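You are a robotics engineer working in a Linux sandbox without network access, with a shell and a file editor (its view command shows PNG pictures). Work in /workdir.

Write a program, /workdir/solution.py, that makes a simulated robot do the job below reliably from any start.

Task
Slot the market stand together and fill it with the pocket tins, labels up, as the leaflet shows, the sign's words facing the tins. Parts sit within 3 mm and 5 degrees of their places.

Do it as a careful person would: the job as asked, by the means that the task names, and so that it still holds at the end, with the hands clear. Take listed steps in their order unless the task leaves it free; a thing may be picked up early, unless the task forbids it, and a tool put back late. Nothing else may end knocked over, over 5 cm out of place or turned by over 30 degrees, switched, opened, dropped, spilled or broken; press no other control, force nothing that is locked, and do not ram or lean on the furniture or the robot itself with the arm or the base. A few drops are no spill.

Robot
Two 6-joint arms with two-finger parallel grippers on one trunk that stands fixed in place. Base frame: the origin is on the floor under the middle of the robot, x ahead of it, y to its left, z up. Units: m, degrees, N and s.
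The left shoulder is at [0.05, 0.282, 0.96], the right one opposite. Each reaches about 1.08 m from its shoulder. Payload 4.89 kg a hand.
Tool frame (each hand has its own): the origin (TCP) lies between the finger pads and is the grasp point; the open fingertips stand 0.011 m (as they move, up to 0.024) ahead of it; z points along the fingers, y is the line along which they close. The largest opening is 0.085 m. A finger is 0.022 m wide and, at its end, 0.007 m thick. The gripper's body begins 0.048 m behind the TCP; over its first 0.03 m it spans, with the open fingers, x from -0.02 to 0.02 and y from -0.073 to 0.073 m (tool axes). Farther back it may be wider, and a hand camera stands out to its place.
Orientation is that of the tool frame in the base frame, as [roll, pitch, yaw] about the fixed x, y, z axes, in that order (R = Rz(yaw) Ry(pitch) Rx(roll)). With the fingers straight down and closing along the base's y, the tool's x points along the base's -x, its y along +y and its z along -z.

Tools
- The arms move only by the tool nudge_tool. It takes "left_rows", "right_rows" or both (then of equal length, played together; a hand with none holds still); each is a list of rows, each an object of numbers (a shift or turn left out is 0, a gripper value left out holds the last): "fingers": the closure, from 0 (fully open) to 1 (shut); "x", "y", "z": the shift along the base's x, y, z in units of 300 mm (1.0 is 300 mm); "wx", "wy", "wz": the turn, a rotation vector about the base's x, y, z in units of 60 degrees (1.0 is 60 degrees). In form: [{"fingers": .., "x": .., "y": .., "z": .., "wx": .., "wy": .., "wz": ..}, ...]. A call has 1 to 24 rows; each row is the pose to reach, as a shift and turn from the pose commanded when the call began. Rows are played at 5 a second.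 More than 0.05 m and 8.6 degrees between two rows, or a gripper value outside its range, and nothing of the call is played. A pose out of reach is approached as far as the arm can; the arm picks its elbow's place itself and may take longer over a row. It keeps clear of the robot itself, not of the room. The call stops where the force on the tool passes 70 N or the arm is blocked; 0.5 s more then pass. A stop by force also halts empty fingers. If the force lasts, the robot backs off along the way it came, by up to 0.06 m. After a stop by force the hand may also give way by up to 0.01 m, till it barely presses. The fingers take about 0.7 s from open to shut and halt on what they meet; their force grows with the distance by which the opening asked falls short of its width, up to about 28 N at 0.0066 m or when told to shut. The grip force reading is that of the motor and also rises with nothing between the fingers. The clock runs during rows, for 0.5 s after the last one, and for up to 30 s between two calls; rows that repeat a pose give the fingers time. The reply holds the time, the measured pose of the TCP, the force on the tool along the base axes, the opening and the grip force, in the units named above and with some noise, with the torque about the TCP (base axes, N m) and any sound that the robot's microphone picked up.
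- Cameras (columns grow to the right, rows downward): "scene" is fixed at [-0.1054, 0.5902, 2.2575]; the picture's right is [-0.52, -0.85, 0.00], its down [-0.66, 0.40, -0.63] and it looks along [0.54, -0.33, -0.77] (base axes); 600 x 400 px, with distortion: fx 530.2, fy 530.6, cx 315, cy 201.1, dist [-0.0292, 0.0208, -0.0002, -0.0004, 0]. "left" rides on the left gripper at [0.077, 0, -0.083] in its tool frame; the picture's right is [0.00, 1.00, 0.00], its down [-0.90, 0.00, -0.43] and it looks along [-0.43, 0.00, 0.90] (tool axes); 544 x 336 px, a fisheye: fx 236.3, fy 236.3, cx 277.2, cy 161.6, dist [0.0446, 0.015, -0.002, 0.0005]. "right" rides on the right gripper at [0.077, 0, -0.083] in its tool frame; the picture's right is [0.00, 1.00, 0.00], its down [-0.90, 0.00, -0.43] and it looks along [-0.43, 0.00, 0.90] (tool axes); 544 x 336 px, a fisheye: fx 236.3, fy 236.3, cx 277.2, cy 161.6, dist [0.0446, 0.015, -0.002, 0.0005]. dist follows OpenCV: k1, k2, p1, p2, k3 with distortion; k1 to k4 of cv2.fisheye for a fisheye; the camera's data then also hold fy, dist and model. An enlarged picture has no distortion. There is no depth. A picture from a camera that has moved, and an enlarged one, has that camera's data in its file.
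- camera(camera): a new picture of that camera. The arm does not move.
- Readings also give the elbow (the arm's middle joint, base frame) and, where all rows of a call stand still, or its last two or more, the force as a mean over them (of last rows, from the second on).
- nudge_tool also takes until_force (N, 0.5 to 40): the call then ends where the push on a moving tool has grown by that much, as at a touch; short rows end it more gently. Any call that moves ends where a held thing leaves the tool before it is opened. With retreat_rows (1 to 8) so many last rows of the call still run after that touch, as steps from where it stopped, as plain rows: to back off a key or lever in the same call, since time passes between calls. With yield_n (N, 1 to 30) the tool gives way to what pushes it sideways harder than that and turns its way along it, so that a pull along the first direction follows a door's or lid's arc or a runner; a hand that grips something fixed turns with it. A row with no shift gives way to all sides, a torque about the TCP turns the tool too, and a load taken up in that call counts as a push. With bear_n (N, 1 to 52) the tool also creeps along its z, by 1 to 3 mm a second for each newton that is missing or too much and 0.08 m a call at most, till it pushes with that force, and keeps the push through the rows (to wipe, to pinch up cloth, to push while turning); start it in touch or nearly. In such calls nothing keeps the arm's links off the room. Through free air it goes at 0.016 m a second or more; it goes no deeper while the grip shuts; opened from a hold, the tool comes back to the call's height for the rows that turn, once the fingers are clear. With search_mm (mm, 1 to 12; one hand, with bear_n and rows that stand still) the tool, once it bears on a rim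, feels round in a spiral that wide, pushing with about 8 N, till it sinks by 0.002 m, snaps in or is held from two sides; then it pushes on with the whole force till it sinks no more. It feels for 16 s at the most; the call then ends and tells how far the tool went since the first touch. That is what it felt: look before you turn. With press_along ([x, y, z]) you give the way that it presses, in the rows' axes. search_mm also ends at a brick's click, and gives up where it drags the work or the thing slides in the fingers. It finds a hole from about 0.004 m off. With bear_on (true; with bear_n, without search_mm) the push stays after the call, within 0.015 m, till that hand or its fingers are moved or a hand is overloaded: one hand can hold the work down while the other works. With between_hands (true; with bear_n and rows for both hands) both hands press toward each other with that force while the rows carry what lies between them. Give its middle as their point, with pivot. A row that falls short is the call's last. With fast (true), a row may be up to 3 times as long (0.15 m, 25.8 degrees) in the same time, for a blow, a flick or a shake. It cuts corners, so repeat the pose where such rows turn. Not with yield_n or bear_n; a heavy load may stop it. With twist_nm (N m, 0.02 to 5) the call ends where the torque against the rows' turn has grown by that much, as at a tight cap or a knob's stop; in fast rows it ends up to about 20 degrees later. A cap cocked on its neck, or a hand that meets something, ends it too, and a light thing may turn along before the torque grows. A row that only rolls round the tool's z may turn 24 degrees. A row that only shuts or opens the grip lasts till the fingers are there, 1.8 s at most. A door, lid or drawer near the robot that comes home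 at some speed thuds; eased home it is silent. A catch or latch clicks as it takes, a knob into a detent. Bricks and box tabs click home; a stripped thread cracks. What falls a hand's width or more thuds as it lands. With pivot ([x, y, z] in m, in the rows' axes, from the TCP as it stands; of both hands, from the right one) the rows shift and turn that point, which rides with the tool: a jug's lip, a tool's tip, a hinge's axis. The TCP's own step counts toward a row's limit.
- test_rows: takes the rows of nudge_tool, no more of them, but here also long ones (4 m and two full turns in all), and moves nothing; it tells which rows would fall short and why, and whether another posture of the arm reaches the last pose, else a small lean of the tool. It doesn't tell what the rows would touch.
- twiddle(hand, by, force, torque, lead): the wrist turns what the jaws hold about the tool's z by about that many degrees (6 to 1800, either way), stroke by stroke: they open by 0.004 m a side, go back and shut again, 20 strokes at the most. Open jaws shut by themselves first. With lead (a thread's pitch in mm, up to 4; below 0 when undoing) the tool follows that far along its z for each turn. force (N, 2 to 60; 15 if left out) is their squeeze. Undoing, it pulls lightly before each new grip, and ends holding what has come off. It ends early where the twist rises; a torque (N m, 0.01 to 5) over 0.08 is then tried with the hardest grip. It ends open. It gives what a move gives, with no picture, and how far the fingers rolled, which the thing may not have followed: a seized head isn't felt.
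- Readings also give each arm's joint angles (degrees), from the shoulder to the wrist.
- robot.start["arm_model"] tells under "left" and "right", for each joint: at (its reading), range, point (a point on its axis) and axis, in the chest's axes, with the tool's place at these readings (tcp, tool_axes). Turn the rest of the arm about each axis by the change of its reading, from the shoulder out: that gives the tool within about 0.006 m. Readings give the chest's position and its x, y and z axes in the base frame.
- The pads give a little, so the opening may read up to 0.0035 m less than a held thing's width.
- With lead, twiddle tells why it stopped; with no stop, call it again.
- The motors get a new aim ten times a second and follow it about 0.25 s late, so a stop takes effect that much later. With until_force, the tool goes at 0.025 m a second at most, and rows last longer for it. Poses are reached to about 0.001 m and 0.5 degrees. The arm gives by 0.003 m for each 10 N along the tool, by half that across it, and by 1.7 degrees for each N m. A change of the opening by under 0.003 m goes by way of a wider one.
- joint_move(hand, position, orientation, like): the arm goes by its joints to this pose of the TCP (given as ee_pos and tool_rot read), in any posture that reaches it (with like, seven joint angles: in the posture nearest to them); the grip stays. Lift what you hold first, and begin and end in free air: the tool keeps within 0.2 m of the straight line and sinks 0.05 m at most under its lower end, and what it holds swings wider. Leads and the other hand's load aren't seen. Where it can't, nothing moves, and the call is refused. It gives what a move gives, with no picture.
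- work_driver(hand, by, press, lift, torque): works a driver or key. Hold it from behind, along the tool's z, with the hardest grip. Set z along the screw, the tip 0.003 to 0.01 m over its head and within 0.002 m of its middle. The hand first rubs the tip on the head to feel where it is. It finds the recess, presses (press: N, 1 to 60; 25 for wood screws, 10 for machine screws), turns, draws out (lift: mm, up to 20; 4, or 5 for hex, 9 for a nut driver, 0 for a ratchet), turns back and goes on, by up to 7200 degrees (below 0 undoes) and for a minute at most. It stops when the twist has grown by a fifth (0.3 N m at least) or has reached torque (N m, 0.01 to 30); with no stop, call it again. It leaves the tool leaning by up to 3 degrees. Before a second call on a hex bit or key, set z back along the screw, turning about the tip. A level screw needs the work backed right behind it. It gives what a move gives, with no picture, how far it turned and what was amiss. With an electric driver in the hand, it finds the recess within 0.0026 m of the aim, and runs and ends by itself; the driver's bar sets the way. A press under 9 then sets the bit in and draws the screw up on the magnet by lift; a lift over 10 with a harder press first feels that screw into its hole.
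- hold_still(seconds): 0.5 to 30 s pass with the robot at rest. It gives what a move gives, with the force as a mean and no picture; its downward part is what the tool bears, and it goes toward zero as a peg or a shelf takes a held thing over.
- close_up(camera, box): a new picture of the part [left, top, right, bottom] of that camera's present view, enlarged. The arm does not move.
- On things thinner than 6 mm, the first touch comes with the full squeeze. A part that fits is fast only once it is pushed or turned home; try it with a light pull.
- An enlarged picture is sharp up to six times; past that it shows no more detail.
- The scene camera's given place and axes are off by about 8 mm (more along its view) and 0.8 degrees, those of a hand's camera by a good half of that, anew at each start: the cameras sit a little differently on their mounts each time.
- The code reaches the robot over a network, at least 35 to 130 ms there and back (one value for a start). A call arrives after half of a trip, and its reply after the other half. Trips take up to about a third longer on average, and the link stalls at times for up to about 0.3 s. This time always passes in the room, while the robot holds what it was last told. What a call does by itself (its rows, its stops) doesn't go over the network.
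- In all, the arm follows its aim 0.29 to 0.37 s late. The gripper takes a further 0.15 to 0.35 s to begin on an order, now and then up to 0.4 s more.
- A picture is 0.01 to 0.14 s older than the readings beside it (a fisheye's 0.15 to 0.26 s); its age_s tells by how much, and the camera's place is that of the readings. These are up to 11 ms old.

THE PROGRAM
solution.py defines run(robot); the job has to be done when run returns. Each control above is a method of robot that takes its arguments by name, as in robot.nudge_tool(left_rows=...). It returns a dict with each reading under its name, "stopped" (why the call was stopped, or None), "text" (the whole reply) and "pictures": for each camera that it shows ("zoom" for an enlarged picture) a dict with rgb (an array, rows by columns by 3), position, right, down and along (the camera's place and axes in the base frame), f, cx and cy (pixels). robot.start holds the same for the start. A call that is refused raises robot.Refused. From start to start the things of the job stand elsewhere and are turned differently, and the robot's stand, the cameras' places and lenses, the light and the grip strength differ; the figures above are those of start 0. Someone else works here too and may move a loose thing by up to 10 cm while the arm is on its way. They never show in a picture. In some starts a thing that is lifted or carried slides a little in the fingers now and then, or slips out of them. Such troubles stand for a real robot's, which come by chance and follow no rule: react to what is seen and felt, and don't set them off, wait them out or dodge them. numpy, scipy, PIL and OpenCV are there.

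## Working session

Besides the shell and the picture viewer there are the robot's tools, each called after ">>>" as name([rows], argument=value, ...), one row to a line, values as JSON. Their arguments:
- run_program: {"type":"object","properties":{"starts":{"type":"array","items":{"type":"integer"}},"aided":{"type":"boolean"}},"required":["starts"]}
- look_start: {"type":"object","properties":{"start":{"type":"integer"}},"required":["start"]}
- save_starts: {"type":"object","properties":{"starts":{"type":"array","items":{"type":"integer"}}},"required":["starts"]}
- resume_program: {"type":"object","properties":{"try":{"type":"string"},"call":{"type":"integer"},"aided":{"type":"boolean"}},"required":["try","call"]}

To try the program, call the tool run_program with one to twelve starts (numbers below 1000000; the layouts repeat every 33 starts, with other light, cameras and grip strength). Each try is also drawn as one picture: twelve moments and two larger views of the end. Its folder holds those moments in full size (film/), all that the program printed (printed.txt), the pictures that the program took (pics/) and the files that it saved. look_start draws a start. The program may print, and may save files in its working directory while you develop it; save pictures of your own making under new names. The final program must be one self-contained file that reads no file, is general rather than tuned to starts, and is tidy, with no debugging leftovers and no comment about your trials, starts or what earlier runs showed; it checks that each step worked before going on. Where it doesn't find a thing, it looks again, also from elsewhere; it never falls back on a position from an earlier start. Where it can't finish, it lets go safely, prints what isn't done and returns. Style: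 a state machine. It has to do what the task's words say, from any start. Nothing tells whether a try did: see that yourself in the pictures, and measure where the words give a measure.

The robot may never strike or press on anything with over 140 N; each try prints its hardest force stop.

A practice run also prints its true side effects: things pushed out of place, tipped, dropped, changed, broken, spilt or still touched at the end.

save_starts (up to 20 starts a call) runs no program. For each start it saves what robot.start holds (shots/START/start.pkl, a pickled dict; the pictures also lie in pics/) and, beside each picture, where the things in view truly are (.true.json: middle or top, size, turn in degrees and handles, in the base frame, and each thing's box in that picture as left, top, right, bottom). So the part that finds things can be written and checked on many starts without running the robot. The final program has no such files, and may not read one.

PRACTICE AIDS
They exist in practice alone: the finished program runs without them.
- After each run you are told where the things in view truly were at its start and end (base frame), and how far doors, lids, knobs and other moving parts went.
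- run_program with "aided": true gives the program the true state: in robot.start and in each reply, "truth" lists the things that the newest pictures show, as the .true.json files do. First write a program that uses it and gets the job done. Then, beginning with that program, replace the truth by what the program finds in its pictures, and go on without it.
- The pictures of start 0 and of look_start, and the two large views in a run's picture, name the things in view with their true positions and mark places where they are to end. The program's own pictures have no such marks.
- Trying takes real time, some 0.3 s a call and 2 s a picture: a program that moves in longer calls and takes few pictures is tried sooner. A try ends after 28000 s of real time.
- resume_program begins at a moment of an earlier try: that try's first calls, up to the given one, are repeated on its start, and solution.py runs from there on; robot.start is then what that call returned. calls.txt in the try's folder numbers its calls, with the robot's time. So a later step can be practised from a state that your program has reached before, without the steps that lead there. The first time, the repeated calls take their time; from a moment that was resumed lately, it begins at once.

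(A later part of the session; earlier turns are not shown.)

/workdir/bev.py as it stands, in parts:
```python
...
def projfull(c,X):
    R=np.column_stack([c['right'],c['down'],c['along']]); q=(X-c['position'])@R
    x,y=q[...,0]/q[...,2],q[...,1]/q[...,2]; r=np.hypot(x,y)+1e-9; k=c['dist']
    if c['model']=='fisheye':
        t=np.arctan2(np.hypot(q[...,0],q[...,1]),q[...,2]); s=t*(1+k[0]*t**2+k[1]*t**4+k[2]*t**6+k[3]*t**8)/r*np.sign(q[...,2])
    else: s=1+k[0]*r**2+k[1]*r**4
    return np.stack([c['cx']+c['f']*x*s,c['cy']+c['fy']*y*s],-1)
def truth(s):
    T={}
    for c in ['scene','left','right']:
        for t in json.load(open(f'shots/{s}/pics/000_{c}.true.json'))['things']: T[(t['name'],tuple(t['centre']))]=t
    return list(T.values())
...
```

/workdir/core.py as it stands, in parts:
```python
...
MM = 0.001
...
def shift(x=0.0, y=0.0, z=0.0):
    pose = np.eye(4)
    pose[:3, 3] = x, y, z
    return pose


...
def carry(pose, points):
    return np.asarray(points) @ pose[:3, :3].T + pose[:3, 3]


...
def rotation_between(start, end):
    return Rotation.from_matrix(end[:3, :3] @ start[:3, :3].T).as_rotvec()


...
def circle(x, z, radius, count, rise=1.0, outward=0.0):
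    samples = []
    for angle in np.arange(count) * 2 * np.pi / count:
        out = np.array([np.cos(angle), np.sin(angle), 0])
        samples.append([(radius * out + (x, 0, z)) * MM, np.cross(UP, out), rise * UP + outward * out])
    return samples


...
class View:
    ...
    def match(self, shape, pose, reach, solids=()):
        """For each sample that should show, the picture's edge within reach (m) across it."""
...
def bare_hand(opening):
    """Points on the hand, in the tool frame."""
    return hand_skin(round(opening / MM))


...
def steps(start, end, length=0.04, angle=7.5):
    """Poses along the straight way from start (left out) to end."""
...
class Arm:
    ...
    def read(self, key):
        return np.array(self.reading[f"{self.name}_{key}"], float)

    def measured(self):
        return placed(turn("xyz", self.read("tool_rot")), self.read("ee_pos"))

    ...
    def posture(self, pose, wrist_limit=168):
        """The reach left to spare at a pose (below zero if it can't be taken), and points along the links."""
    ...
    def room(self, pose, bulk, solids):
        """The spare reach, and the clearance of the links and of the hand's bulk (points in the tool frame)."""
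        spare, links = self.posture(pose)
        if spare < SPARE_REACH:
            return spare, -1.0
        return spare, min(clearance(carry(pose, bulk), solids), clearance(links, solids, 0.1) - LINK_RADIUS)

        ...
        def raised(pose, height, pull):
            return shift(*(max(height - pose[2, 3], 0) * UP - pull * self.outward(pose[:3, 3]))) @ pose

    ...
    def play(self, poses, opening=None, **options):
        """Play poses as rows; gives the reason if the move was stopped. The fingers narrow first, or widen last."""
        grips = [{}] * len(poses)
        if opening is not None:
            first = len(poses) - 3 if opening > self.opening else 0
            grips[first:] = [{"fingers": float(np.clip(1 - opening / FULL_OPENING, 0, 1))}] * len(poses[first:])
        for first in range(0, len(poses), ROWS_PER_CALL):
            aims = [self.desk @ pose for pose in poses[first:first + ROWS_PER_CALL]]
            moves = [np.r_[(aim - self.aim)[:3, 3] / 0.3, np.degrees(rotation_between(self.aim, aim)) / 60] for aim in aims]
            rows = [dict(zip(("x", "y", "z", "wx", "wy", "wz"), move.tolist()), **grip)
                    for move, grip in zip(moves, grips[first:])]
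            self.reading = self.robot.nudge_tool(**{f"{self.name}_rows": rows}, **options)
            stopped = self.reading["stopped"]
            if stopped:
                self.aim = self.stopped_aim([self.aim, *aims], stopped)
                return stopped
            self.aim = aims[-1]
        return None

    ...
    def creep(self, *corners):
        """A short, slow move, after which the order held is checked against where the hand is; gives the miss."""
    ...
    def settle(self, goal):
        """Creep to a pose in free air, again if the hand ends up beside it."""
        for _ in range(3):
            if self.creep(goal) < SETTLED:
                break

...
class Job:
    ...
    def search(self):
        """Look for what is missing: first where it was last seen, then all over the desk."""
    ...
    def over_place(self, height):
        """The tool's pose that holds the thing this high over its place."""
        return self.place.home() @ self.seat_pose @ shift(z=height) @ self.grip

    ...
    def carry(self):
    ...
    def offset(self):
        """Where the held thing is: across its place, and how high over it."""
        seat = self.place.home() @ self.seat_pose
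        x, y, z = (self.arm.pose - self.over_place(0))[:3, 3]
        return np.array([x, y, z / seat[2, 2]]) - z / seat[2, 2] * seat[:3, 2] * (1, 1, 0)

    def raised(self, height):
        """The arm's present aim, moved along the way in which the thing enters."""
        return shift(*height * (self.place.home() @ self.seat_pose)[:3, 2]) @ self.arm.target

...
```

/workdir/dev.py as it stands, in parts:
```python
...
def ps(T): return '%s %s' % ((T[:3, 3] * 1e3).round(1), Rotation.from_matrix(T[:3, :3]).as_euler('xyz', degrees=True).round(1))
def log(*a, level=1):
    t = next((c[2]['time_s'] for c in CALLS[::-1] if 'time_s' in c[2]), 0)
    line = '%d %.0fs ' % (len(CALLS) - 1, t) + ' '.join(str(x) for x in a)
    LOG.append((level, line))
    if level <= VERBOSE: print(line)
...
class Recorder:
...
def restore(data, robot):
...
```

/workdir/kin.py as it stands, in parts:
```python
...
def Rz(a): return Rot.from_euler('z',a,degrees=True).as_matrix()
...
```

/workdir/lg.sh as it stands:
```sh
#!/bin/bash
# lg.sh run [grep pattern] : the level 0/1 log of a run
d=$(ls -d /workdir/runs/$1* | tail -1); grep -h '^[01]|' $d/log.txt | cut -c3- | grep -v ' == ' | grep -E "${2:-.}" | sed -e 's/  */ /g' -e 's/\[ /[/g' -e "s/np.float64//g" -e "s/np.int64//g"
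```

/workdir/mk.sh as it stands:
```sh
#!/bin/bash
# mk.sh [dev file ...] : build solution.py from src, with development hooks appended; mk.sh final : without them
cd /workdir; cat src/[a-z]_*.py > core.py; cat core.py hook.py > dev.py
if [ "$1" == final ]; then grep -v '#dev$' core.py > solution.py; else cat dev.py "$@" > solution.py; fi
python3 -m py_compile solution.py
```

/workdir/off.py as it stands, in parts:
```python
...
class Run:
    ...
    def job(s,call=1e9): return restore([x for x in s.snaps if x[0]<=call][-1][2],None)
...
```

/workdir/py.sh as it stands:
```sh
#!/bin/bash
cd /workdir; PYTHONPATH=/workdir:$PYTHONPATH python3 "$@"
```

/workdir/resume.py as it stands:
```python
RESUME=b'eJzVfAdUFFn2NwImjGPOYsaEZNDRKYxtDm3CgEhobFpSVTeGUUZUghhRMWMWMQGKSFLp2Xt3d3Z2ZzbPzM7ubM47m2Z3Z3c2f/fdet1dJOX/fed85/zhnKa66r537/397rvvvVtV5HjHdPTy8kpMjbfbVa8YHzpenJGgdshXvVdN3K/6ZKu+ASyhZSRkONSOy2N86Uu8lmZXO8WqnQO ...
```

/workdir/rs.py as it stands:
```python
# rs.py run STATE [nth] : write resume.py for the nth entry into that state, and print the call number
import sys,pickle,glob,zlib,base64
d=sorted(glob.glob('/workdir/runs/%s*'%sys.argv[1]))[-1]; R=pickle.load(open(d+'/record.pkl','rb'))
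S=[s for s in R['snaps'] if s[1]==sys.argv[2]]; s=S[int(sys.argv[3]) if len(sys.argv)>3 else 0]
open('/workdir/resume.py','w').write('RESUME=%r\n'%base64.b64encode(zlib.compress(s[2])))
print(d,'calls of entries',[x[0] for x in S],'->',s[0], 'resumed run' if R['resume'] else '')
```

```bash
cd /workdir && cat > /tmp/a.py <<'E'
import cv2,numpy as np,pickle
from bev import *
ims=[]
def draw(s,cam):
    d=pickle.load(open(f'shots/{s}/start.pkl','rb')); c=d['pictures'][cam]; im=cv2.resize(c['rgb'],None,fx=1,fy=1).copy()
    P=[t for t in truth(s) if t['name']=='stand plinth'][0]; R=Rz(P['yaw']+90); o=np.array([*P['centre'][:2],.762])
    for y,z,col in((.62,.15,(255,0,0)),(.62,-.022,(0,0,255))):
        X=o+np.array([[x,y,z] for x in np.arange(-.7,.56,.03)])@R.T
        for p in projfull(c,X): cv2.circle(im,tuple(p.astype(int).tolist()),1,col,-1)
    return cv2.copyMakeBorder(im,0,400-im.shape[0],0,600-im.shape[1],0)
ims=[draw(s,'scene') for s in (3,23,22,25,11,38)]
cv2.imwrite('pics/m.png',np.vstack([np.hstack(ims[i:i+2]) for i in (0,2,4)])[...,::-1])
E
./py.sh /tmp/a.py
```

```text
(no output)
```

View /workdir/pics/m.png

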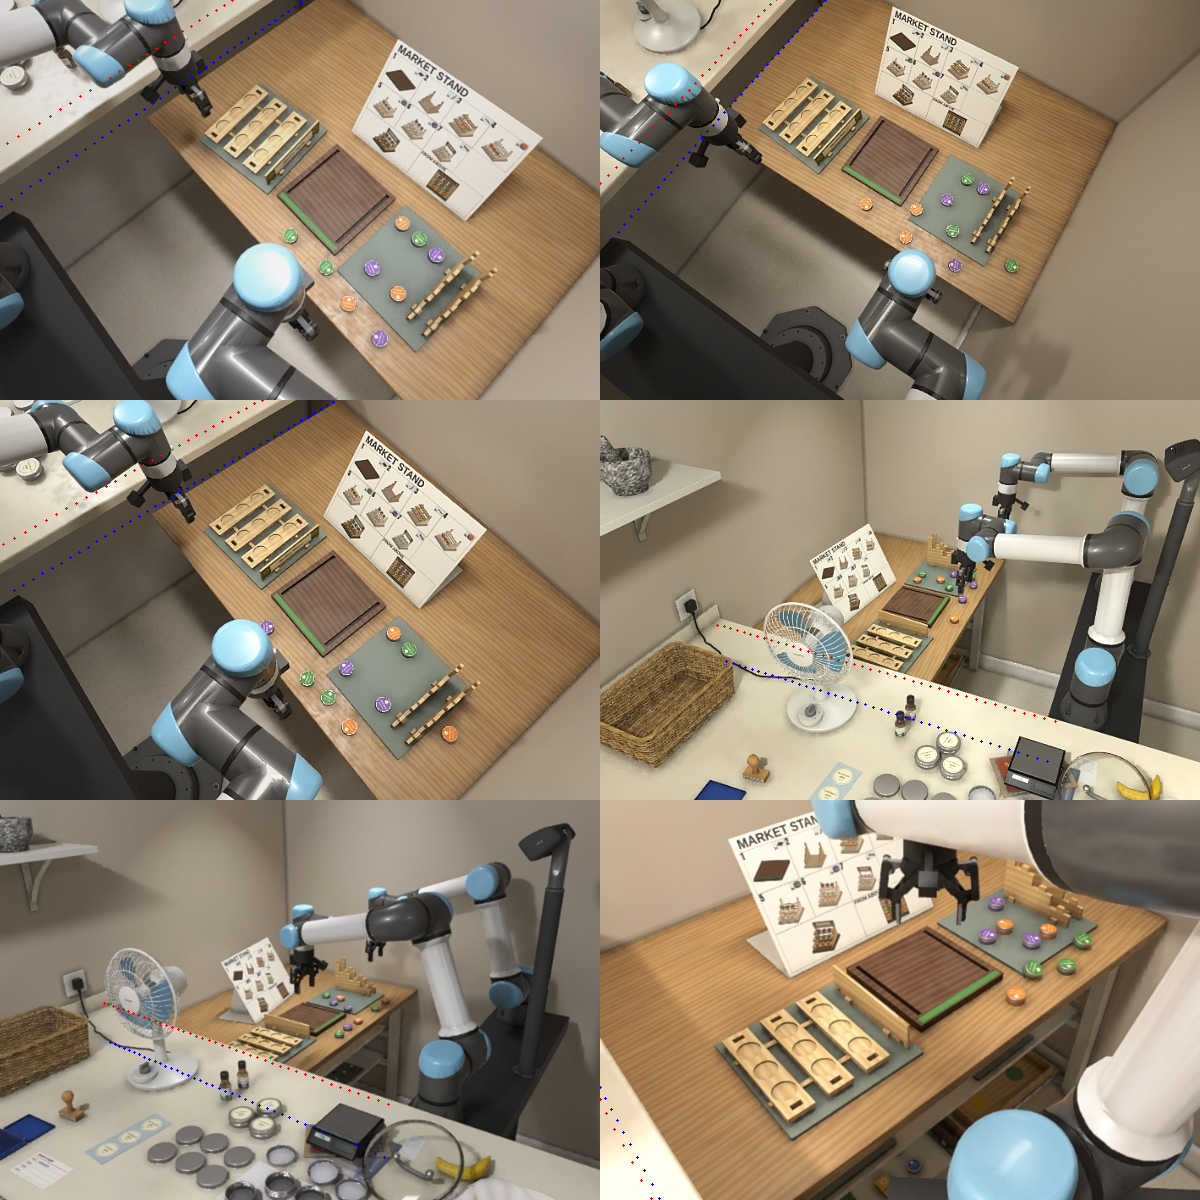

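```bash
cd /workdir && cat > /tmp/a.py <<'E'
import cv2,numpy as np,pickle
from bev import *
ys=np.arange(.45,.75,.004); zs=np.arange(0.05,.30,.004); S=0
for s in range(40):
    d=pickle.load(open(f'shots/{s}/start.pkl','rb'))
    P=[t for t in truth(s) if t['name']=='stand plinth'][0]; R=Rz(P['yaw']+90); o=np.array([*P['centre'][:2],.762])
    for cam in ('scene','left'):
        c=d['pictures'][cam]; g=cv2.GaussianBlur(c['rgb'].astype(np.float32).mean(2),(0,0),1.2); m=np.hypot(cv2.Sobel(g,cv2.CV_32F,1,0),cv2.Sobel(g,cv2.CV_32F,0,1))/(g+30); m=np.minimum(m,1)
        X=np.stack(np.meshgrid(np.arange(-.5,.4,.02),ys,zs,indexing='ij'),-1)@R.T+o
        p=projfull(c,X).astype(np.float32); v=cv2.remap(m,p[...,0].reshape(45,-1),p[...,1].reshape(45,-1),cv2.INTER_LINEAR).reshape(45,len(ys),len(zs)).mean(0)
        S=S+v
i,j=np.unravel_index(S.argmax(),S.shape); print(ys[i],zs[j],S.max(),np.median(S))
im=cv2.resize((255*(S-S.min())/np.ptp(S)).astype(np.uint8).T[::-1],None,fx=6,fy=6,interpolation=0); cv2.imwrite('pics/m.png',im)
E
./py.sh /tmp/a.py
```

```text
0.5860000000000001 0.10200000000000005 19.202478 7.6937947
```

View /workdir/pics/m.png

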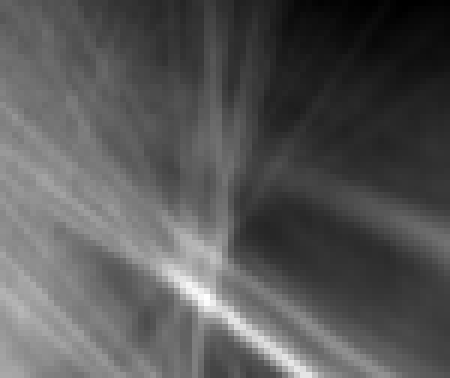

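```bash
cd /workdir && cat > /tmp/a.py <<'E'
import cv2,numpy as np,pickle
from bev import *
from scipy.optimize import least_squares
def cam(s):
    d=pickle.load(open(f'shots/{s}/start.pkl','rb')); P=[t for t in truth(s) if t['name']=='stand plinth'][0]
    return d['pictures']['scene'],Rz(P['yaw']+90),np.array([*P['centre'][:2],.762])
def tri(name,obs,z=None):
    def f(x): return np.concatenate([projfull(c,(o+R@x)[None])[0]-p for (c,R,o),p in [(cam(s),np.array(p)) for s,p in obs]]+([[1e4*(x[2]-z)]] if z is not None else []))
    r=least_squares(f,[0,.7,.1]); print(name,(r.x*1e3).round(),np.abs(r.fun).max().round(1))
tri('fan base',[(25,(222,312)),(11,(163,270))],.138)
tri('fan hub',[(25,(205,245)),(11,(137,190))])
tri('fan top',[(25,(205,203)),(11,(135,148))])
tri('bottle top',[(25,(310,297)),(11,(243,262))])
tri('scale',[(25,(436,360)),(11,(345,325))])
tri('desk corner right front',[(23,(413,322))],-.022); tri('right back',[(23,(517,123))],-.022); tri('right front',[(3,(445,399))],-.022)
E
./py.sh /tmp/a.py
```

```text
fan base [-49. 832. 138.] 2.4
fan hub [-39. 866. 407.] 0.6
fan top [-42. 851. 529.] 2.3
bottle top [-289.  730.  195.] 0.7
scale [-681.  809.  186.] 0.7
desk corner right front [-235. -569.  -22.] 0.0
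right back [ 547. -571.  -22.] 0.0
right front [-157. -546.  -22.] 0.0
```

```bash
cd /workdir && cat > /tmp/a.py <<'E'
import cv2,numpy as np,pickle
from bev import *
ys=np.arange(-.72,-.5,.004); S={}
for s in range(40):
    d=pickle.load(open(f'shots/{s}/start.pkl','rb'))
    P=[t for t in truth(s) if t['name']=='stand plinth'][0]; R=Rz(P['yaw']+90); o=np.array([*P['centre'][:2],.762])
    for cam in ('scene','right'):
        c=d['pictures'][cam]; g=cv2.GaussianBlur(c['rgb'].astype(np.float32).mean(2),(0,0),1.0); m=np.hypot(cv2.Sobel(g,cv2.CV_32F,1,0),cv2.Sobel(g,cv2.CV_32F,0,1))/(g+30); m=np.minimum(m,1)
        for nm,z,xs in (('desk',-.022,np.arange(-.2,.4,.02)),('floor',-.762,np.arange(-.7,-.1,.02))):
            X=np.stack(np.meshgrid(xs,ys,[z],indexing='ij'),-1)[:,:,0]@R.T+o
            p=projfull(c,X).astype(np.float32); S[nm,cam]=S.get((nm,cam),0)+cv2.remap(m,p[...,0],p[...,1],cv2.INTER_LINEAR).mean(0)
for k,v in S.items(): print(k,ys[v.argmax()].round(3),(v/v.max()*9).astype(int))
E
./py.sh /tmp/a.py
```

```text
('desk', 'scene') -0.588 [3 3 3 3 3 3 3 3 3 3 3 3 3 3 3 3 4 4 4 5 5 6 6 7 7 7 7 7 8 8 8 8 8 9 8 8 8
 8 7 7 7 7 6 6 6 6 6 6 6 6 6 6 6 6 6]
('floor', 'scene') -0.584 [7 7 8 8 8 8 8 8 7 7 7 8 8 8 7 7 7 7 7 7 7 7 7 7 7 7 7 7 7 8 8 8 8 8 9 8 8
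 8 7 7 7 7 7 7 7 6 6 6 5 5 5 5 6 6 6]
('desk', 'right') -0.604 [3 3 3 3 3 3 3 3 3 3 3 3 3 3 3 3 3 3 3 3 4 3 4 4 5 5 7 8 8 9 8 7 6 6 6 6 6
 6 6 5 5 5 5 5 5 5 5 4 4 4 4 4 4 5 5]
('floor', 'right') -0.636 [1 1 1 1 1 1 1 1 1 1 1 1 1 1 1 2 2 4 6 7 8 9 8 8 8 6 6 5 5 6 7 7 6 6 6 5 4
 3 3 2 2 2 2 2 2 2 2 2 2 2 2 2 2 2 2]
```

```bash
cd /workdir && for r in 101 105 108 110 111; do echo "-- $r"; ./lg.sh 018_start$r | awk '/carry (left|right) side/{p=1} p&&/ (peck|rub|verify|in hand|support) /{print} /verify/{p=0}' | cut -d' ' -f3- | cut -c1-110; done
```

```text
-- 101
support [-0.7 -0.1 -0. ] [-0. 0. -0.] [97.] 60
in hand [-0.6 -1.3 0.6] [-0.1 0. -0.2] [90. 86.] 372
peck [0.3 -0.3 12.1] [0. -0. 0.1] [-0. -0.3 -1.1]
rub [-0. 0.4 12.2] [-0. -2.9 0.3]
peck [0.2 0. 6. ] [-0.2 -0. -0. ] [0.7 -2.3 -0.7]
rub [0.3 0.3 5.9] [-2.4 -4.3 1. ]
rub [0.1 1.9 4.7] [0.2 -3.5 0.5]
peck [0.3 2.3 3.4] [-0.5 -0.1 0. ] [-0.6 -3.9 -1.5]
rub [0.6 2.7 3.6] [0.3 -2.7 -1.2]
peck [0.4 2.2 1.1] [-0.2 -0.1 -0. ] [0.2 -0.3 -0.3]
verify [2. 2.5 0.9] [0.2 -0.2 0.3] [71. 79.] 411
support [0.6 1.5 0. ] [0. -0. 0.1] [94.] 49
in hand [-0.5 0. 0.5] [0. 0.1 -0.1] [93. 84.] 362
peck [-0.7 -0.6 14.6] [0.1 0.2 0.3] [0.8 -0.7 1. ]
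rub [-0. 0.1 12.9] [-0.7 -0.6 -1.6]
peck [0.8 0.5 5.2] [0. 0.1 -0. ] [0.5 -0.4 -1.2]
rub [0.7 0.4 5.1] [-0.3 -0.4 -0.7]
peck [0.8 0.6 1. ] [-0.1 -0. -0. ] [-0.8 -1.1 0.3]
verify [0.6 0.7 0.5] [0. 0.2 0.1] [90. 75.] 432
-- 105
support [-0.4 -0.7 -0. ] [0. 0. 0.] [95.] 70
in hand [-1.2 -1.9 -0.2] [0. 0.2 -0.1] [92. 71.] 375
peck [0.2 -0.7 13.1] [-0.1 -0.2 -0.1] [-0. -0.3 -0.2]
rub [0.5 0.6 13.3] [0.4 0.4 -1.6]
peck [0.3 0.5 12.2] [-0.2 -0.2 -0.2] [-1.2 -0.8 -0.6]
rub [-0.2 0.9 12.2] [1.3 -1.5 0. ]
peck [-0.2 0.9 2.6] [-0.4 -0.1 -0. ] [0.2 -3. -1.2]
verify [0.8 0.4 0.2] [0.1 0.1 -0. ] [84. 83.] 468
support [-0. -0.7 0. ] [0. -0. 0.1] [85.] 69
in hand [-1.1 -0. 0.2] [-0.2 0.1 -0. ] [94. 79.] 390
peck [-0.1 0.5 6.1] [-0.1 -0.1 -0.2] [-0.3 1.6 -3.1]
peck [0.3 0.5 0.2] [0.1 -0.1 -0.1] [0.8 2.4 5.2]
verify [0.8 0.6 0. ] [0.2 -0.2 0.1] [95.] 217
-- 108
support [-0.4 0.3 -0. ] [0. 0. -0.] [98.] 105
in hand [-0.7 0.4 0.8] [-0.1 -0. -0.2] [96. 76.] 376
peck [-0.6 0. 13. ] [-0. -0.1 0.1] [-0.8 -0.8 -0.1]
rub [-0.5 -0.1 13.1] [-0.1 -0.4 -0.8]
peck [-1.1 0.5 8.5] [-0.3 0.2 -0. ] [-0.9 -0.6 -0.5]
rub [-0.4 0.6 7.9] [-0.7 -6. 0.1]
peck [-0.2 1. 3.1] [-0.5 0.2 -0. ] [-1. -4.4 -1.7]
rub [-0.2 2. 3.7] [-0.8 -4. -1.9]
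peck [-0.1 2.1 0.9] [-0.5 -0. -0. ] [0.2 -2.9 0.2]
verify [0.6 0.8 0.1] [-0.6 -0.4 -0.3] [91.] 210
support [0.2 -0.5 0. ] [-0. -0. -0.2] [65.] 55
in hand [-1.7 0.1 2.6] [-0.1 0. -0.2] [86. 77.] 357
peck [-0.8 0.3 16.3] [0. -0.3 -0.3] [0. -1. 0.6]
rub [-0.8 0.3 16.3] [0.7 0.1 0.6]
peck [-0.9 0.3 16.3] [0. -0.3 -0.3] [1. 0.2 2.5]
rub [-0.7 1.8 16.7] [0.5 0.4 -0.6]
peck [-0.6 2.3 2.2] [0. -0.3 -0.1] [-0.5 0.3 0. ]
verify [1.1 1.7 -0.2] [-0.3 -0.3 0. ] [95.] 214
-- 110
support [-0.2 -0.8 -0. ] [0. 0. -0.] [99.] 80
in hand [-1.2 -2.3 1.5] [0. -0.2 0.1] [88. 80.] 338
peck [0.9 -0. 12. ] [0. -0.4 0.1] [0.3 -0.8 1.5]
rub [1.6 0.5 12.3] [-1.5 -2.9 1.6]
rub [1.9 0.8 12.3] [-1.4 -3.6 2.4]
rub [1.8 1.5 12.4] [-0.5 -6.6 1.6]
peck [1.8 1.2 12.3] [-0.5 -0.1 0. ] [0.4 -2.6 0.1]
rub [1.7 1.4 12.3] [1.1 -4.9 -0.6]
peck [1.6 1.2 12.2] [-0.5 -0.1 0. ] [1.1 -3.1 -0.2]
rub [1.5 1.1 12.2] [0.3 -2.5 2.1]
rub [2. 0.5 12. ] [-1.8 2.1 2.9]
rub [2.3 0.1 11.4] [-1.5 0.8 2.6]
rub [2. -0.5 11.1] [0.9 3. 1.8]
rub [1.8 -0.7 11. ] [0.6 3.8 2.8]
rub [1.5 -2.2 10.8] [0.9 6.4 1.1]
peck [1.2 -2.6 10.3] [1.1 -0.3 -0.2] [1.5 4.1 -0.4]
support [-0.3 -2.8 -0. ] [-0. 0. 0.1] [97.] 67
in hand [1.1 0.3 -1. ] [0.2 -2.3 0. ] [89. 82.] 342
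peck [1.1 0.9 13.7] [0.2 -0. -0. ] [-0.4 0.1 0. ]
rub [0.7 1.8 13.8] [-0.2 -0.4 -0.1]
peck [0.8 1.9 13.8] [0.1 -0. -0.1] [-0.5 -0.5 1. ]
rub [-0. 2.8 13.8] [0.1 -0.4 1.7]
rub [0.4 3.4 13.8] [-0.5 -2.5 4.2]
rub [-0.6 3.3 13.8] [1.1 1.5 0.8]
peck [-0.2 3.3 13.8] [0.2 0.1 -0. ] [0.3 0.1 1.7]
rub [0.2 2.2 13.8] [0.2 -0.6 -0.1]
peck [0.3 2.3 13.8] [0.2 0.1 -0. ] [0.3 -0.3 0.8]
rub [0.6 0.4 13.8] [-0.2 1.2 2.8]
rub [0.1 -1. 12.3] [0.3 1.2 -1.5]
peck [0.7 -0.9 6. ] [0.3 0.2 -0.1] [-0.5 1.6 -1.4]
rub [0.4 -1.1 5.7] [-0.8 3.1 0.7]
peck [0.2 -1.3 -0.2] [0.5 0.2 -0.1] [-1.1 1.4 0. ]
verify [0.8 0.2 1.7] [0.2 0.1 0.2] [79. 64.] 380
support [-1.2 -0.3 -0. ] [-0. 0. 0.1] [91.] 53
in hand [-0.9 -0.1 2.6] [0.1 -0.4 0.2] [87. 82.] 364
peck [0.3 -0.2 12.1] [0.2 -0.1 -0. ] [-0.1 1. -0.8]
rub [0.6 -0.1 12.5] [-1.2 -0.6 -0.3]
peck [0.1 0. 11.6] [0.2 -0.2 0.1] [-1.2 -0.5 -0.3]
rub [0.4 0.3 11.7] [-2. -3.2 -0.3]
peck [0.1 0.6 10.9] [0. 0. -0.1] [-1.7 -1.3 0. ]
rub [-0.1 0.8 10.6] [-3. -3.3 1.4]
rub [-0.1 0.8 10.5] [-3.5 -3.8 0.2]
peck [0.5 0.6 8.9] [-0.1 0. -0. ] [-1.1 0.1 -1.2]
rub [0.4 0.6 7.2] [-2.6 -0.6 1. ]
rub [0. -0.5 5.8] [0.1 4.5 -0.6]
peck [0.4 -0.4 -0.2] [0.2 0.2 -0.1] [0.2 -0.4 0.4]
verify [-0.3 0.4 1.3] [0.1 0.6 0.2] [76. 68.] 387
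-- 111
support [-1.1 0.7 -0. ] [0. 0. 0.] [91.] 63
in hand [-1.6 0.5 -1. ] [0.2 0.5 -0.1] [88. 88.] 366
peck [0.3 0.4 10.4] [-0. 0.2 -0.1] [-0.2 -0.1 -1. ]
rub [-0.1 0.9 10.3] [0.5 -1.7 -1.6]
peck [-0.1 0.7 -1.3] [-0.1 0.1 0. ] [1.2 -0.6 0.4]
verify [2.7 0.4 -1.4] [0.3 -0.7 -0.1] [86. 80.] 431
support [1.4 -0.1 0. ] [0. -0. 0.] [95.] 53
in hand [-1. 0. -0.7] [0.1 0. -0.2] [90. 85.] 364
peck [-0.3 -0.3 12.6] [-0.1 -0.1 -0.2] [-0.4 0.8 -1. ]
rub [-0.1 1.1 12. ] [-0.3 0.1 0.2]
peck [-0.1 0.7 -0.8] [-0.1 -0.1 -0.2] [0.1 0.4 1.2]
verify [0.5 -0.2 -0.1] [0. 0. -0.2] [92. 73.] 440
```

```bash
cd /workdir && ./py.sh rs.py 018_start100 SEAT 0 && cat > exp3.py <<'E'
def run(robot):
    robot = Recorder(robot); job = restore(zlib.decompress(base64.b64decode(RESUME)), robot); arm=job.arm; place=job.place
    def tail(): return ' | '.join(l for l in arm.reading['text'].split('\n') if not re.match(r'(left|right)_|chest|time|.* joints allow|stops so',l))
    import re
    for method in ('yield','search'):
      for dx,dy in ((0,0),(0,1.5),(0,-1.5),(1.5,0),(-1.5,0),(2,2.5)):
        arm.settle(shift(dx*MM,dy*MM)@job.over_place(place.depth+3*MM)); t=arm.reading['time_s']
        try:
            if method=='yield':
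                goal=job.raised(-place.depth-5*MM); arm.play(steps(arm.target,goal,1.5*MM)+[goal],until_force=10,yield_n=2)
            else:
                arm.play([arm.target]*3,bear_n=8,search_mm=4,press_along=[0,0,-1])
        except robot.Refused as e: print('refused',e); break
        print(method,dx,dy,'->',job.offset()*1e3,np.degrees(rotation_between(job.over_place(0),arm.pose)),arm.force,'%.0fs'%(arm.reading['time_s']-t),tail())
        arm.aim=arm.measured(); arm.creep(job.raised(place.depth+6*MM-job.offset()[2]))
E
./mk.sh resume.py exp3.py
```

```text
/workdir/runs/018_start100 calls of entries [43, 63, 84, 102, 120, 138, 156, 172, 188, 203, 218, 240, 257, 272, 292] -> 43 
```

>>> resume_program(try="018_start100", call=43)

```text
start 100: the program ran to its end; ended at 240 s after 37 calls; force stops 0; side effects: stand side1 is still touched; picture: runs/019_start100/film.png
truly, at the start (base frame, m): stand plinth middle [0.838, 0.002, 0.751], turned -90.0 degrees; stepped side middle [0.837, -0.368, 0.825], turned -90.0 degrees; stepped side middle [0.837, -0.42, 0.825], turned -90.0 degrees; tin shelf middle [0.815, 0.405, 0.762], turned 5.0 degrees; calendula pocket tin middle [1.01, -0.337, 0.749], turned 90.0 degrees; calendula pocket tin middle [0.753, -0.31, 0.758], turned -53.0 degrees; calendula pocket tin middle [0.913, -0.19, 0.758], turned -16.0 degrees; tin shelf middle [0.822, 0.327, 0.762], turned 5.0 degrees; comfrey pocket tin middle [0.683, -0.383, 0.754], turned 65.0 degrees; comfrey pocket tin middle [0.665, -0.313, 0.749], turned 136.0 degrees; comfrey pocket tin middle [0.685, -0.195, 0.755], turned 91.0 degrees; tin shelf middle [0.829, 0.249, 0.762], turned 5.0 degrees; lavender pocket tin middle [0.833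, -0.19, 0.758], turned 110.0 degrees; lavender pocket tin middle [0.753, -0.25, 0.758], turned 147.0 degrees; lavender pocket tin middle [0.913, -0.31, 0.758], turned -176.0 degrees; green sign middle [0.835, 0.18, 0.78], turned 5.0 degrees
truly, at the end (base frame, m): stand plinth middle [0.836, -0.002, 0.751], turned -91.0 degrees; stepped side middle [0.837, -0.369, 0.825], turned -90.0 degrees; stepped side middle [0.846, 0.104, 0.841], turned -90.0 degrees; tin shelf middle [0.815, 0.405, 0.762], turned 5.0 degrees; calendula pocket tin middle [1.01, -0.337, 0.749], turned 90.0 degrees; calendula pocket tin middle [0.753, -0.311, 0.758], turned -53.0 degrees; calendula pocket tin middle [0.913, -0.191, 0.758], turned -16.0 degrees; tin shelf middle [0.822, 0.327, 0.762], turned 5.0 degrees; comfrey pocket tin middle [0.683, -0.384, 0.754], turned 64.0 degrees; comfrey pocket tin middle [0.665, -0.313, 0.749], turned 136.0 degrees; comfrey pocket tin middle [0.685, -0.196, 0.755], turned 91.0 degrees; tin shelf middle [0.829, 0.249, 0.762], turned 5.0 degrees; lavender pocket tin middle [0.833, -0.191, 0.758], turned 110.0 degrees; lavender pocket tin middle [0.753, -0.251, 0.758], turned 147.0 degrees; lavender pocket tin middle [0.913, -0.311, 0.758], turned -176.0 degrees; green sign middle [0.835, 0.18, 0.78], turned 5.0 degrees
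yield 0 0 -> [-0.2  0.2  0.1] [-0.   0.   0.2] [0.5 0.3 3.9] 4s 
yield 0 1.5 -> [-0.   1.7 13.9] [-0.  -0.1  0.2] [-0.7 -0.   2.1] 2s stopped in row 8 (right hand): the force on the tool changed by as much as was asked; the commanded pose now lies on the row's line, as far along as the tool got
yield 0 -1.5 -> [ 0.3 -1.3 13.8] [-0.1 -0.3  0.2] [-0.2  0.1  1.3] 2s stopped in row 8 (right hand): the force on the tool changed by as much as was asked; the commanded pose now lies on the row's line, as far along as the tool got
yield 1.5 0 -> [ 0.5 -0.   0. ] [-0.  -0.2 -0. ] [-0.9 -0.1  2.6] 4s 
yield -1.5 0 -> [-1.3 -0.2  5.2] [-0.   0.6 -0. ] [1.2 1.2 1.1] 3s stopped in row 14 (right hand): the force on the tool changed by as much as was asked; the commanded pose now lies on the row's line, as far along as the tool got
yield 2 2.5 -> [0.9 0.6 1.5] [-0.5 -0.3  0.4] [ 0.5 -2.   2.3] 4s 
search 0 0 -> [-4.4 -0.4 -0.6] [-0.4 -0.2  2. ] [-5.6 -7.9  7.5] 18s the right tool went since the first touch: [-0.0043, -0.0007, -0.0006]
search 0 1.5 -> [-4.4  1.3 -1.2] [-0.2 -0.6  1.4] [0.4 0.3 1.5] 14s the right tool went since the first touch: [-0.0047, 0.0, -0.0145] | stopped in row 3 (right hand): it sank and bears again, or is held from two sides; the commanded pose is now the measured one
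search 0 -1.5 -> [1.3 0.7 7.9] [ 0.6 -1.6  1.3] [0.1 1.1 0.1] 7s the right tool went since the first touch: [0.0013, 0.0022, -0.005] | stopped in row 3 (right hand): it sank and bears again, or is held from two sides; the commanded pose is now the measured one
search 1.5 0 -> [ 3.5 -1.2  7.4] [ 1.1 -0.6 -0.4] [-4.4  8.3  5.8] 18s the right tool went since the first touch: [0.0018, -0.0023, -0.0031]
search -1.5 0 -> [-1.5 -3.5  6.8] [-0.4 -2.3 -1.2] [-0.2  0.1  0.5] 4s the right tool went since the first touch: [-0.0015, -0.0023, -0.0056] | stopped in row 3 (right hand): it sank and bears again, or is held from two sides; the commanded pose is now the measured one
search 2 2.5 -> [ 1.   3.3 11.7] [-0.2  0.  -0.9] [-0.7 -0.7  7.7] 18s the right tool went since the first touch: [-0.0004, 0.0009, -0.0003]
```

```bash
cd /workdir && for r in 101 104 108 110 111; do echo "-- $r"; ./lg.sh 018_start$r | awk '/carry sign/{p=1} p&&/ (carry|peck|rub|verify|in hand|support) /{print}' | cut -d' ' -f3- | cut -c1-110; done; ./lg.sh 018_start110 | grep -A12 -m1 'sign cost' | cut -c1-150
```

```text
-- 101
carry sign 4.5 [0. 0. 0.] [0. 0. 0.]
support [-0. 0.2 -0. ] [-0.1 0. 0. ] [] 6
support [0.2 0.4 -0. ] [-0.1 -0. -0. ] [52.] 16
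in hand [-1.1 0.2 -0.4] [-0. 0.3 -0.2] [100. 91.] 215
peck [-0.2 -1.1 30.4] [-0.3 0.1 -0.4] [-0.7 -0.2 1.1]
peck [1.4 0.6 11.7] [0.3 0.1 -0.3] [0. -0.3 0.4]
peck [0.9 0.8 11.6] [0. -0.3 -0.2] [0.5 -0.4 1.2]
rub [1. 0.7 11.6] [0.3 0.3 0.4]
peck [0.8 1.3 6.5] [0.1 0.2 -0.1] [1.1 -0.4 0. ]
rub [0.6 1.9 6.5] [-0.1 0.7 0.3]
peck [1.4 1.4 2.3] [-0.6 0.3 -0.2] [0.1 0.4 1. ]
verify [-0.8 0.1 -0.4] [0.1 0.1 -0.3] [87. 92.] 281
-- 104
carry sign 0.6 [0. 0. 0.] [0. 0. 0.]
support [-0.1 0.2 0. ] [0.1 0. -0.1] [88.] 58
support [0.1 -0.5 0. ] [0.1 -0. 0. ] [54.] 20
in hand [0.2 0.1 -0.2] [-0.1 0. -0.1] [100. 92.] 236
peck [-0.2 0.4 11.9] [0.2 0.1 -0.1] [-0.2 0.5 0.2]
peck [-0.1 0.4 11.9] [0.2 0.1 -0.1] [-0.8 -0.1 1. ]
rub [0. 1.3 12. ] [2.5 -1.3 2.2]
rub [-0.1 2.6 12. ] [0.8 0.2 2.6]
rub [-0.2 4. 11.9] [0.1 -0.4 3.6]
rub [-0.2 2.9 11.9] [1.1 -1.7 3.7]
rub [-0.2 2. 11.9] [-0.4 -1.4 2.4]
rub [-0.2 1. 11.9] [0.2 -0.2 3.2]
rub [-0.2 -0.4 11.8] [0.4 -0.1 2.9]
rub [-0.2 -1.5 11.6] [1. 1.1 3.7]
rub [-0. -2.3 11.7] [-1.3 0.1 4.4]
rub [-0.4 -3.6 11.9] [-0.4 -0. -0.5]
peck [-0.2 -4. 11.8] [0.2 0.1 -0.2] [-0. 0.1 1.3]
support [-0.2 0.2 -0. ] [-0.1 -0. -0. ] [84.] 53
support [-0.2 -0.3 0. ] [0. -0. 0.] [49.] 17
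in hand [-0.3 0.1 0.3] [0.3 -0. -0.1] [100. 93.] 264
peck [0.2 0.3 0.2] [0. -0.2 -0.3] [0.5 -0.4 0.3]
verify [-0.3 -0.2 -0.5] [0. -0. -0.2] [92. 89.] 320
-- 108
carry sign 4.3 [0. 0. 0.] [0. 0. 0.]
support [-0.2 0.8 -0. ] [-0. -0. -0.] [82.] 84
support [0.4 0.2 -0. ] [-0.1 0. 0. ] [57.] 62
in hand [-1.5 0.1 1. ] [0.1 0.2 -0.3] [88. 95.] 268
peck [-0.1 -0.1 12.5] [-0.1 -0.1 0.1] [-0.1 1.7 0.4]
peck [-0. -0. 12.5] [-0.1 -0.2 0.1] [0.4 -0.3 1. ]
rub [-0. 1.3 12.6] [0.6 0.1 3.3]
rub [0. 2.9 12.3] [-0.7 0.2 3. ]
rub [0.2 4.2 12.4] [-0.1 -0.1 2.9]
rub [0.1 2.4 12.3] [-0.2 -0.2 3.7]
rub [0.1 2.4 12.3] [0.2 -0.8 2.5]
rub [0.4 0.8 12.5] [-0.7 0.4 3.7]
rub [0.3 -0.4 12.7] [-0.1 0.4 3.1]
rub [0.3 -0.9 12.6] [-0.4 0.5 3.3]
rub [0.2 -1.8 12.5] [0.9 0.9 2.9]
rub [0.5 -3.2 12.7] [-0.5 -0. 1.1]
support [0.1 0.3 -0. ] [-0. -0. -0.] [89.] 93
support [0.1 0.1 -0. ] [-0. 0. 0.] [59.] 38
in hand [0.5 0. -1.1] [0.1 -0.1 -0. ] [92. 91.] 261
peck [0.2 0.1 -0.4] [-0.2 0.1 0.1] [0. -0.4 2.4]
verify [1.5 0.1 -1. ] [0.3 0.1 0.2] [93. 94.] 320
-- 110
carry sign 2.8 [0. 0. 0.] [0. 0. 0.]
support [-0.1 0.2 -0. ] [0. 0. -0.] [71.] 73
support [0.7 -0. -0. ] [0. -0. 0.] [82.] 82
in hand [-1.1 0.2 1.2] [-0. 0.3 -0. ] [92. 83.] 238
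peck [0.8 -0.8 13.3] [-0. 0. 0.] [1.4 -0.4 1.1]
peck [0.5 -1.3 13.3] [-0. -0.2 0. ] [0.7 0.1 2.2]
rub [0.3 -0.3 13.3] [0.2 0.2 0.5]
peck [0.2 0.7 13.2] [-0. -0.2 0. ] [0.7 -0.6 2.2]
rub [0.8 0.9 13. ] [-0.6 0.6 -1.5]
peck [0.8 0.8 1.1] [-0. -0.2 -0.1] [-0.1 0.1 0.9]
verify [-0.5 0.8 10.9] [-0.1 -6.1 -0.1] [99.] 75
verify [-0.5 0.8 10.9] [-0.1 -6.1 -0.1] [99.] 75
verify [-0.5 0.8 10.9] [-0.1 -6.1 -0.1] [99.] 75
-- 111
carry sign 20.7 [0. 3.8 0.3] [8. -0. -0.]
support [0.8 1. -0. ] [-0.5 0. 0.1] [84.] 87
support [0. 0.2 -0. ] [-0. -0. -0.] [71.] 51
in hand [-0.3 0. 0.4] [-0. 0.2 -0.1] [65. 59.] 184
peck [-1. 0.1 27.4] [0.1 0. 0.1] [-1.7 0.2 0.3]
peck [-1.3 0.6 19.6] [-0.3 0.2 0. ] [-2.3 -0.2 -0.2]
rub [-1.1 1. 19.8] [-3.7 -0.5 0.7]
peck [-1.1 1.4 19.3] [-0.3 0.2 0. ] [-2.3 -1. 0.1]
rub [-0.9 1.6 19.4] [-3.6 -0.5 0.9]
peck [-1.5 2.3 19.3] [-0.3 0.2 0.1] [-2.2 -0.6 0.9]
rub [-1. 2.9 19.4] [-2.4 0.2 0.6]
peck [-0.5 4. 19.5] [-0.2 0.5 0. ] [-2.4 -0.9 0.1]
rub [-0.7 2.9 19.3] [-3.4 -0.4 2. ]
rub [-0.3 1.6 19.1] [-3. -0.1 2.5]
rub [-0.4 0.6 18.9] [-3.3 0.5 1.6]
rub [-0.7 -1. 18.7] [-3.7 0.4 2.2]
rub [-0.4 -1.3 18.6] [-3. -0.3 2.4]
rub [-0.4 -2. 18.6] [-2.2 -0.3 1.8]
rub [-0.7 -4.4 18.3] [-3.2 -0.1 1.4]
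support [0.4 0.2 -0. ] [-0.2 0. 0.1] [77.] 92
support [-0.1 0. -0. ] [-0. 0. 0.] [79.] 38
in hand [-2. -0.2 1. ] [-0.2 -0. -0.2] [67. 93.] 264
peck [-0.3 0.7 17.5] [-0.2 0. -0. ] [-1.7 0.3 0.8]
peck [-1. -0.2 8.6] [-0.4 0.3 -0.3] [-3.3 -0.3 -1.2]
verify [0.7 -0.2 -1. ] [-0. 0.1 0. ] [84. 95.] 280
352 704s sign cost 16.9 ('left', '[-3.4 162.2 -12.6] [0.1 0. 0.6]', '[-80. 0. 46.] [180. 60. 180.]')
355 718s inspect ('[-3.1 162.4 -12.7] [0. 0. 0.6]', (0.88), (171))
355 718s sign face 1.0 0.00 2553
357 728s approach [-3. 162.1 -13.3] [0. -0.1 0.7] [89. 96.] 259 [-80. 0. 46.] [-180. 60. -180.]
359 733s grasp None [-0.4 -1.1 0.7] [0.1 0. 0.1] [0.2 -0.1 -0.3]
360 735s closed 6.2 28.7 [0.9 0.1 -0.2]
361 737s lifted 6.2 [-0.2 -1.1 -0.9]
361 737s carry sign 2.8 [0. 0. 0.] [0. 0. 0.]
364 745s support [-0.1 0.2 -0. ] [0. 0. -0.] [71.] 73
364 745s support [0.7 -0. -0. ] [0. -0. 0.] [82.] 82
366 748s register [1.4 0.4 -0. ] [0. -0. -0.] 0.71 673
366 748s register [0.7 -0.5 -2.3] [-0. 0. -0.] 0.62 198
366 748s in hand [-1.1 0.2 1.2] [-0. 0.3 -0. ] [92. 83.] 238
```

```bash
cd /workdir && cat > /tmp/a.py <<'E'
from off import *
import collections
C=collections.Counter(); ex={}
for d in sorted(glob.glob('runs/01[568]*/record.pkl')):
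    for i,c in enumerate(pickle.load(open(d,'rb'))['calls']):
        for l in c[2].get('text','').split('\n'):
            if c[0]=='nudge_tool' and not re.match(r'(left|right)_|chest|time|.* joints allow|stops so',l):
                k=re.sub(r'[-\d.]+|left|right','#',l)[:150]; C[k]+=1; ex.setdefault(k,[]).append((d[5:17],i))
for k,n in C.most_common(): print(n,k,ex[k][:3])
R=Run('018_start109'); job=R.job(69); a,b=job.arms
print(b.room(b.pose,bare_hand(.009),a.solids), a.room(a.pose,bare_hand(.085),b.solids))
la,lb=a.posture(a.pose)[1],b.posture(b.pose)[1]; D=np.linalg.norm(la[:,None]-lb[None],axis=2); print(D.min(),np.unravel_index(D.argmin(),D.shape)); print((D*1e3).round()[5:,5:])
for pat in ('found sign','found side','found shelf'):
    v=[]
    for f in glob.glob('runs/01[568]*/log.txt'):
        v+=[tuple(map(float,l.split()[-2:])) for l in open(f) if pat in l]
    print(pat,sorted(v)[:12])
E
./py.sh /tmp/a.py
```

```text
586 stopped in row # (# hand): the force on the tool changed by as much as was asked; the commanded pose now lies on the row's line, as far along as the t [('015_start0/r', 43), ('015_start0/r', 61), ('015_start0/r', 63)]
106 hardest press of base, trunk or arm so far: # N [('016_start22/', 171), ('016_start22/', 172), ('016_start22/', 173)]
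55 # hand out of reach, approached as far as the arm can: row # (row #: the arm would meet the other arm; short by # m and # degrees) [('018_start109', 50), ('018_start109', 51), ('018_start109', 53)]
13 the # forearm leant on something, up to # N [('015_start22/', 193), ('015_start22/', 194), ('016_start22/', 170)]
3 stopped in row # (# hand): the held thing # the tool; the commanded pose is now the measured one [('015_start10/', 209), ('016_start34/', 39), ('018_start101', 272)]
3 heard: thud [('016_start34/', 39), ('018_start101', 272), ('018_start109', 148)]
3 stopped in row # (# hand): the arm was blocked (forearm on something outside); the commanded pose is now the measured one [('018_start107', 141), ('018_start107', 145), ('018_start107', 149)]
2 # hand out of reach, approached as far as the arm can: row # (row #: the arm would meet the robot's body; short by # m and # degrees) [('015_start14/', 191), ('015_start14/', 192)]
1 stopped in row # (# hand): the arm was blocked; the commanded pose is now the measured one [('018_start110', 455)]
(np.float64(0.07583579135664686), 0.03) (np.float64(0.2271327826089442), 0.03)
0.3521754445648632 (np.int64(8), np.int64(7))
[[558. 500. 443. 484.]
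 [529. 475. 423. 475.]
 [508. 458. 413. 474.]
 [442. 394. 352. 403.]]
found sign [(0.62, 116.0), (0.76, 149.0), (0.79, 142.0), (0.8, 155.0), (0.81, 145.0), (0.81, 157.0), (0.81, 158.0), (0.82, 144.0), (0.82, 148.0), (0.82, 160.0), (0.83, 150.0), (0.84, 152.0)]
found side [(0.62, 134.0), (0.7, 241.0), (0.71, 254.0), (0.73, 264.0), (0.74, 269.0), (0.75, 237.0), (0.76, 241.0), (0.76, 252.0), (0.76, 275.0), (0.77, 195.0), (0.77, 196.0), (0.77, 251.0)]
found shelf [(0.83, 205.0), (0.83, 220.0), (0.84, 192.0), (0.84, 223.0), (0.86, 215.0), (0.86, 227.0), (0.86, 229.0), (0.86, 229.0), (0.87, 204.0), (0.87, 228.0), (0.87, 229.0), (0.87, 230.0)]
```

```bash
cd /workdir && cat > /tmp/a.py <<'E'
from off import *
R=Run('018_start109'); job=R.job(72); a,b=job.arms
for i in (50,51,53,68,72,83,119,145):
    a.reading=b.reading=R.calls[i][2]
    la,lb=a.posture(a.pose)[1],b.posture(b.pose)[1]; D=np.linalg.norm(la[:,None]-lb[None],axis=2); 
    print(i,'%.3f'%D.min(),np.unravel_index(D.argmin(),D.shape),b.room(b.pose,bare_hand(.009),a.solids)[1], a.room(a.pose,bare_hand(.085),b.solids)[1], re.search(r'\(row.*',a.reading['text'])[0] if '(row' in a.reading['text'] else '')
for n in ('015_start22','016_start22','018_start107'):
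  R=Run(n)
  for i,c in enumerate(R.calls):
    if 'leant' in c[2].get('text',''):
        job=R.job(i); a=job.arms[0]; a.reading=c[2]; print(n,i,job.state.name,(a.posture(a.pose)[1][5]*1e3).round(),re.search('.*leant.*',c[2]['text'])[0])
R=Run('015_start14'); job=R.job(192); a=job.arm; a.reading=R.calls[191][2]; print(a.reading['text'][-700:], ps(a.measured())); print(carry(a.desk,a.posture(a.pose)[1])*1e3); print(a.base,a.offset,a.upper,a.fore,a.link,a.hand)
E
./py.sh /tmp/a.py
```

```text
50 0.258 (np.int64(8), np.int64(2)) -0.019469989164939062 -0.020025354912720034 (row 14: the arm would meet the other arm; short by 0.004 m and 0.0 degrees)
51 0.258 (np.int64(8), np.int64(2)) -0.019058372416618917 -0.01954762259960463 (row 1: the arm would meet the other arm; short by 0.037 m and 0.0 degrees)
53 0.263 (np.int64(8), np.int64(2)) -0.01774491876884536 -0.019745833272941216 (row 1: the arm would meet the other arm; short by 0.022 m and 0.0 degrees)
68 0.241 (np.int64(8), np.int64(7)) -0.019557207373905372 -0.03220829831788864 (row 1: the arm would meet the other arm; short by 0.005 m and 0.0 degrees)
72 0.241 (np.int64(8), np.int64(7)) -0.019557207373905372 -0.03220829831788864 (row 2: the arm would meet the other arm; short by 0.003 m and 0.0 degrees)
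83 0.249 (np.int64(8), np.int64(7)) -0.016178913070114063 -0.03255153760257712 (row 2: the arm would meet the other arm; short by 0.003 m and 0.0 degrees)
119 0.246 (np.int64(8), np.int64(7)) -0.018301681452258765 -0.03315743113075638 (row 3: the arm would meet the other arm; short by 0.005 m and 0.0 degrees)
145 0.245 (np.int64(8), np.int64(7)) -0.018007598381333978 -0.03236333109457952 (row 3: the arm would meet the other arm; short by 0.005 m and 0.0 degrees)
015_start22 193 GRASP [-519.  455.  578.] the right forearm leant on something, up to 10 N
015_start22 194 GRASP [-519.  454.  578.] the right forearm leant on something, up to 8 N
016_start22 170 GRASP [-519.  453.  578.] the right forearm leant on something, up to 23 N
016_start22 171 GRASP [-519.  453.  579.] the right forearm leant on something, up to 35 N
016_start22 172 CARRY [-518.  453.  579.] the right forearm leant on something, up to 34 N
016_start22 173 CARRY [-519.  453.  578.] the right forearm leant on something, up to 30 N
018_start107 141 RECOVER [-315.  527.  177.] the left forearm leant on something, up to 36 N
018_start107 145 RECOVER [-319.  536.  172.] the left forearm leant on something, up to 39 N
018_start107 146 INSPECT [-319.  537.  202.] the left forearm leant on something, up to 14 N
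018_start107 149 RECOVER [-316.  527.  178.] the left forearm leant on something, up to 39 N
[-8.2, -17.1, 0.0, 110.8, 93.7, 90.0, -8.2]
left_elbow: [-0.0644, 0.3943, 1.3692]
right_ee_pos: [0.2604, -0.469, 1.019]
right_tool_rot: [178.2, 14.7, 122.3]
right_force: [0.2, -0.5, -0.4]
right_ft_torque: [-0.04, -0.01, 0.04]
right_grip_width: 0.0567
right_grip_force: 0.0
right_joint angles: [-56.7, -65.9, 0.0, 142.0, 90.9, 88.4, 1.0]
right_elbow: [-0.1471, -0.0918, 1.1345]
right hand out of reach, approached as far as the arm can: row 11 (row 11: the arm would meet the robot's body; short by 0.002 m and 4.0 degrees)
right joints allow a turn about the tool's z of: [170.0, -170.0]
chest position: [0.0002, -0.0001, 0.9601]
chest axes: [[1.0, 0.0, 0.0], [0.0, 1.0, 0.0001], [0.0, -0.0001, 1.0]] [ 260.4 -469.  1019. ] [178.2  14.7 122.3]
[[-220.4 -187.6 1175.6]
 [-164.5 -241.  1186. ]
 [-108.5 -294.5 1196.4]
 [ -52.6 -347.9 1206.8]
 [   3.4 -401.3 1217.2]
 [  59.3 -454.7 1227.6]
 [ 104.5 -405.3 1227.6]
 [ 149.8 -355.8 1227.6]
 [ 221.2 -421.2 1253. ]]
[ 0.1 -0.4  1. ] 0.13401632000000002 0.4250124931679482 0.392028950698885 0.10004262491558283 0.24199942
```

```bash
cd /workdir && cat > /tmp/a.py <<'E'
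from off import *
for n,i in (('015_start22',193),('016_start22',171)):
    R=Run(n); job=R.job(i); a=job.arms[1]; a.reading=R.calls[i][2]; print(ps(a.pose)); print((a.posture(a.pose)[1]*1e3).round()[[0,5,7,8]], a.read('joint angles'))
E
./py.sh /tmp/a.py
```

```text
[   7.3 -475.1   11.3] [-179.4    9.9  120.2]
[[-450. -491.  464.]
 [-134. -551.  239.]
 [-109. -419.  239.]
 [ -11. -438.  250.]] [-11.2  51.1   0.   73.9 131.1  97.8  48.7]
[   0.1 -473.8   13.2] [-179.7    9.8  119.9]
[[-457. -486.  467.]
 [-143. -549.  241.]
 [-117. -418.  241.]
 [ -19. -437.  252.]] [-11.3  50.6   0.   74.6 131.5  97.5  48.3]
```

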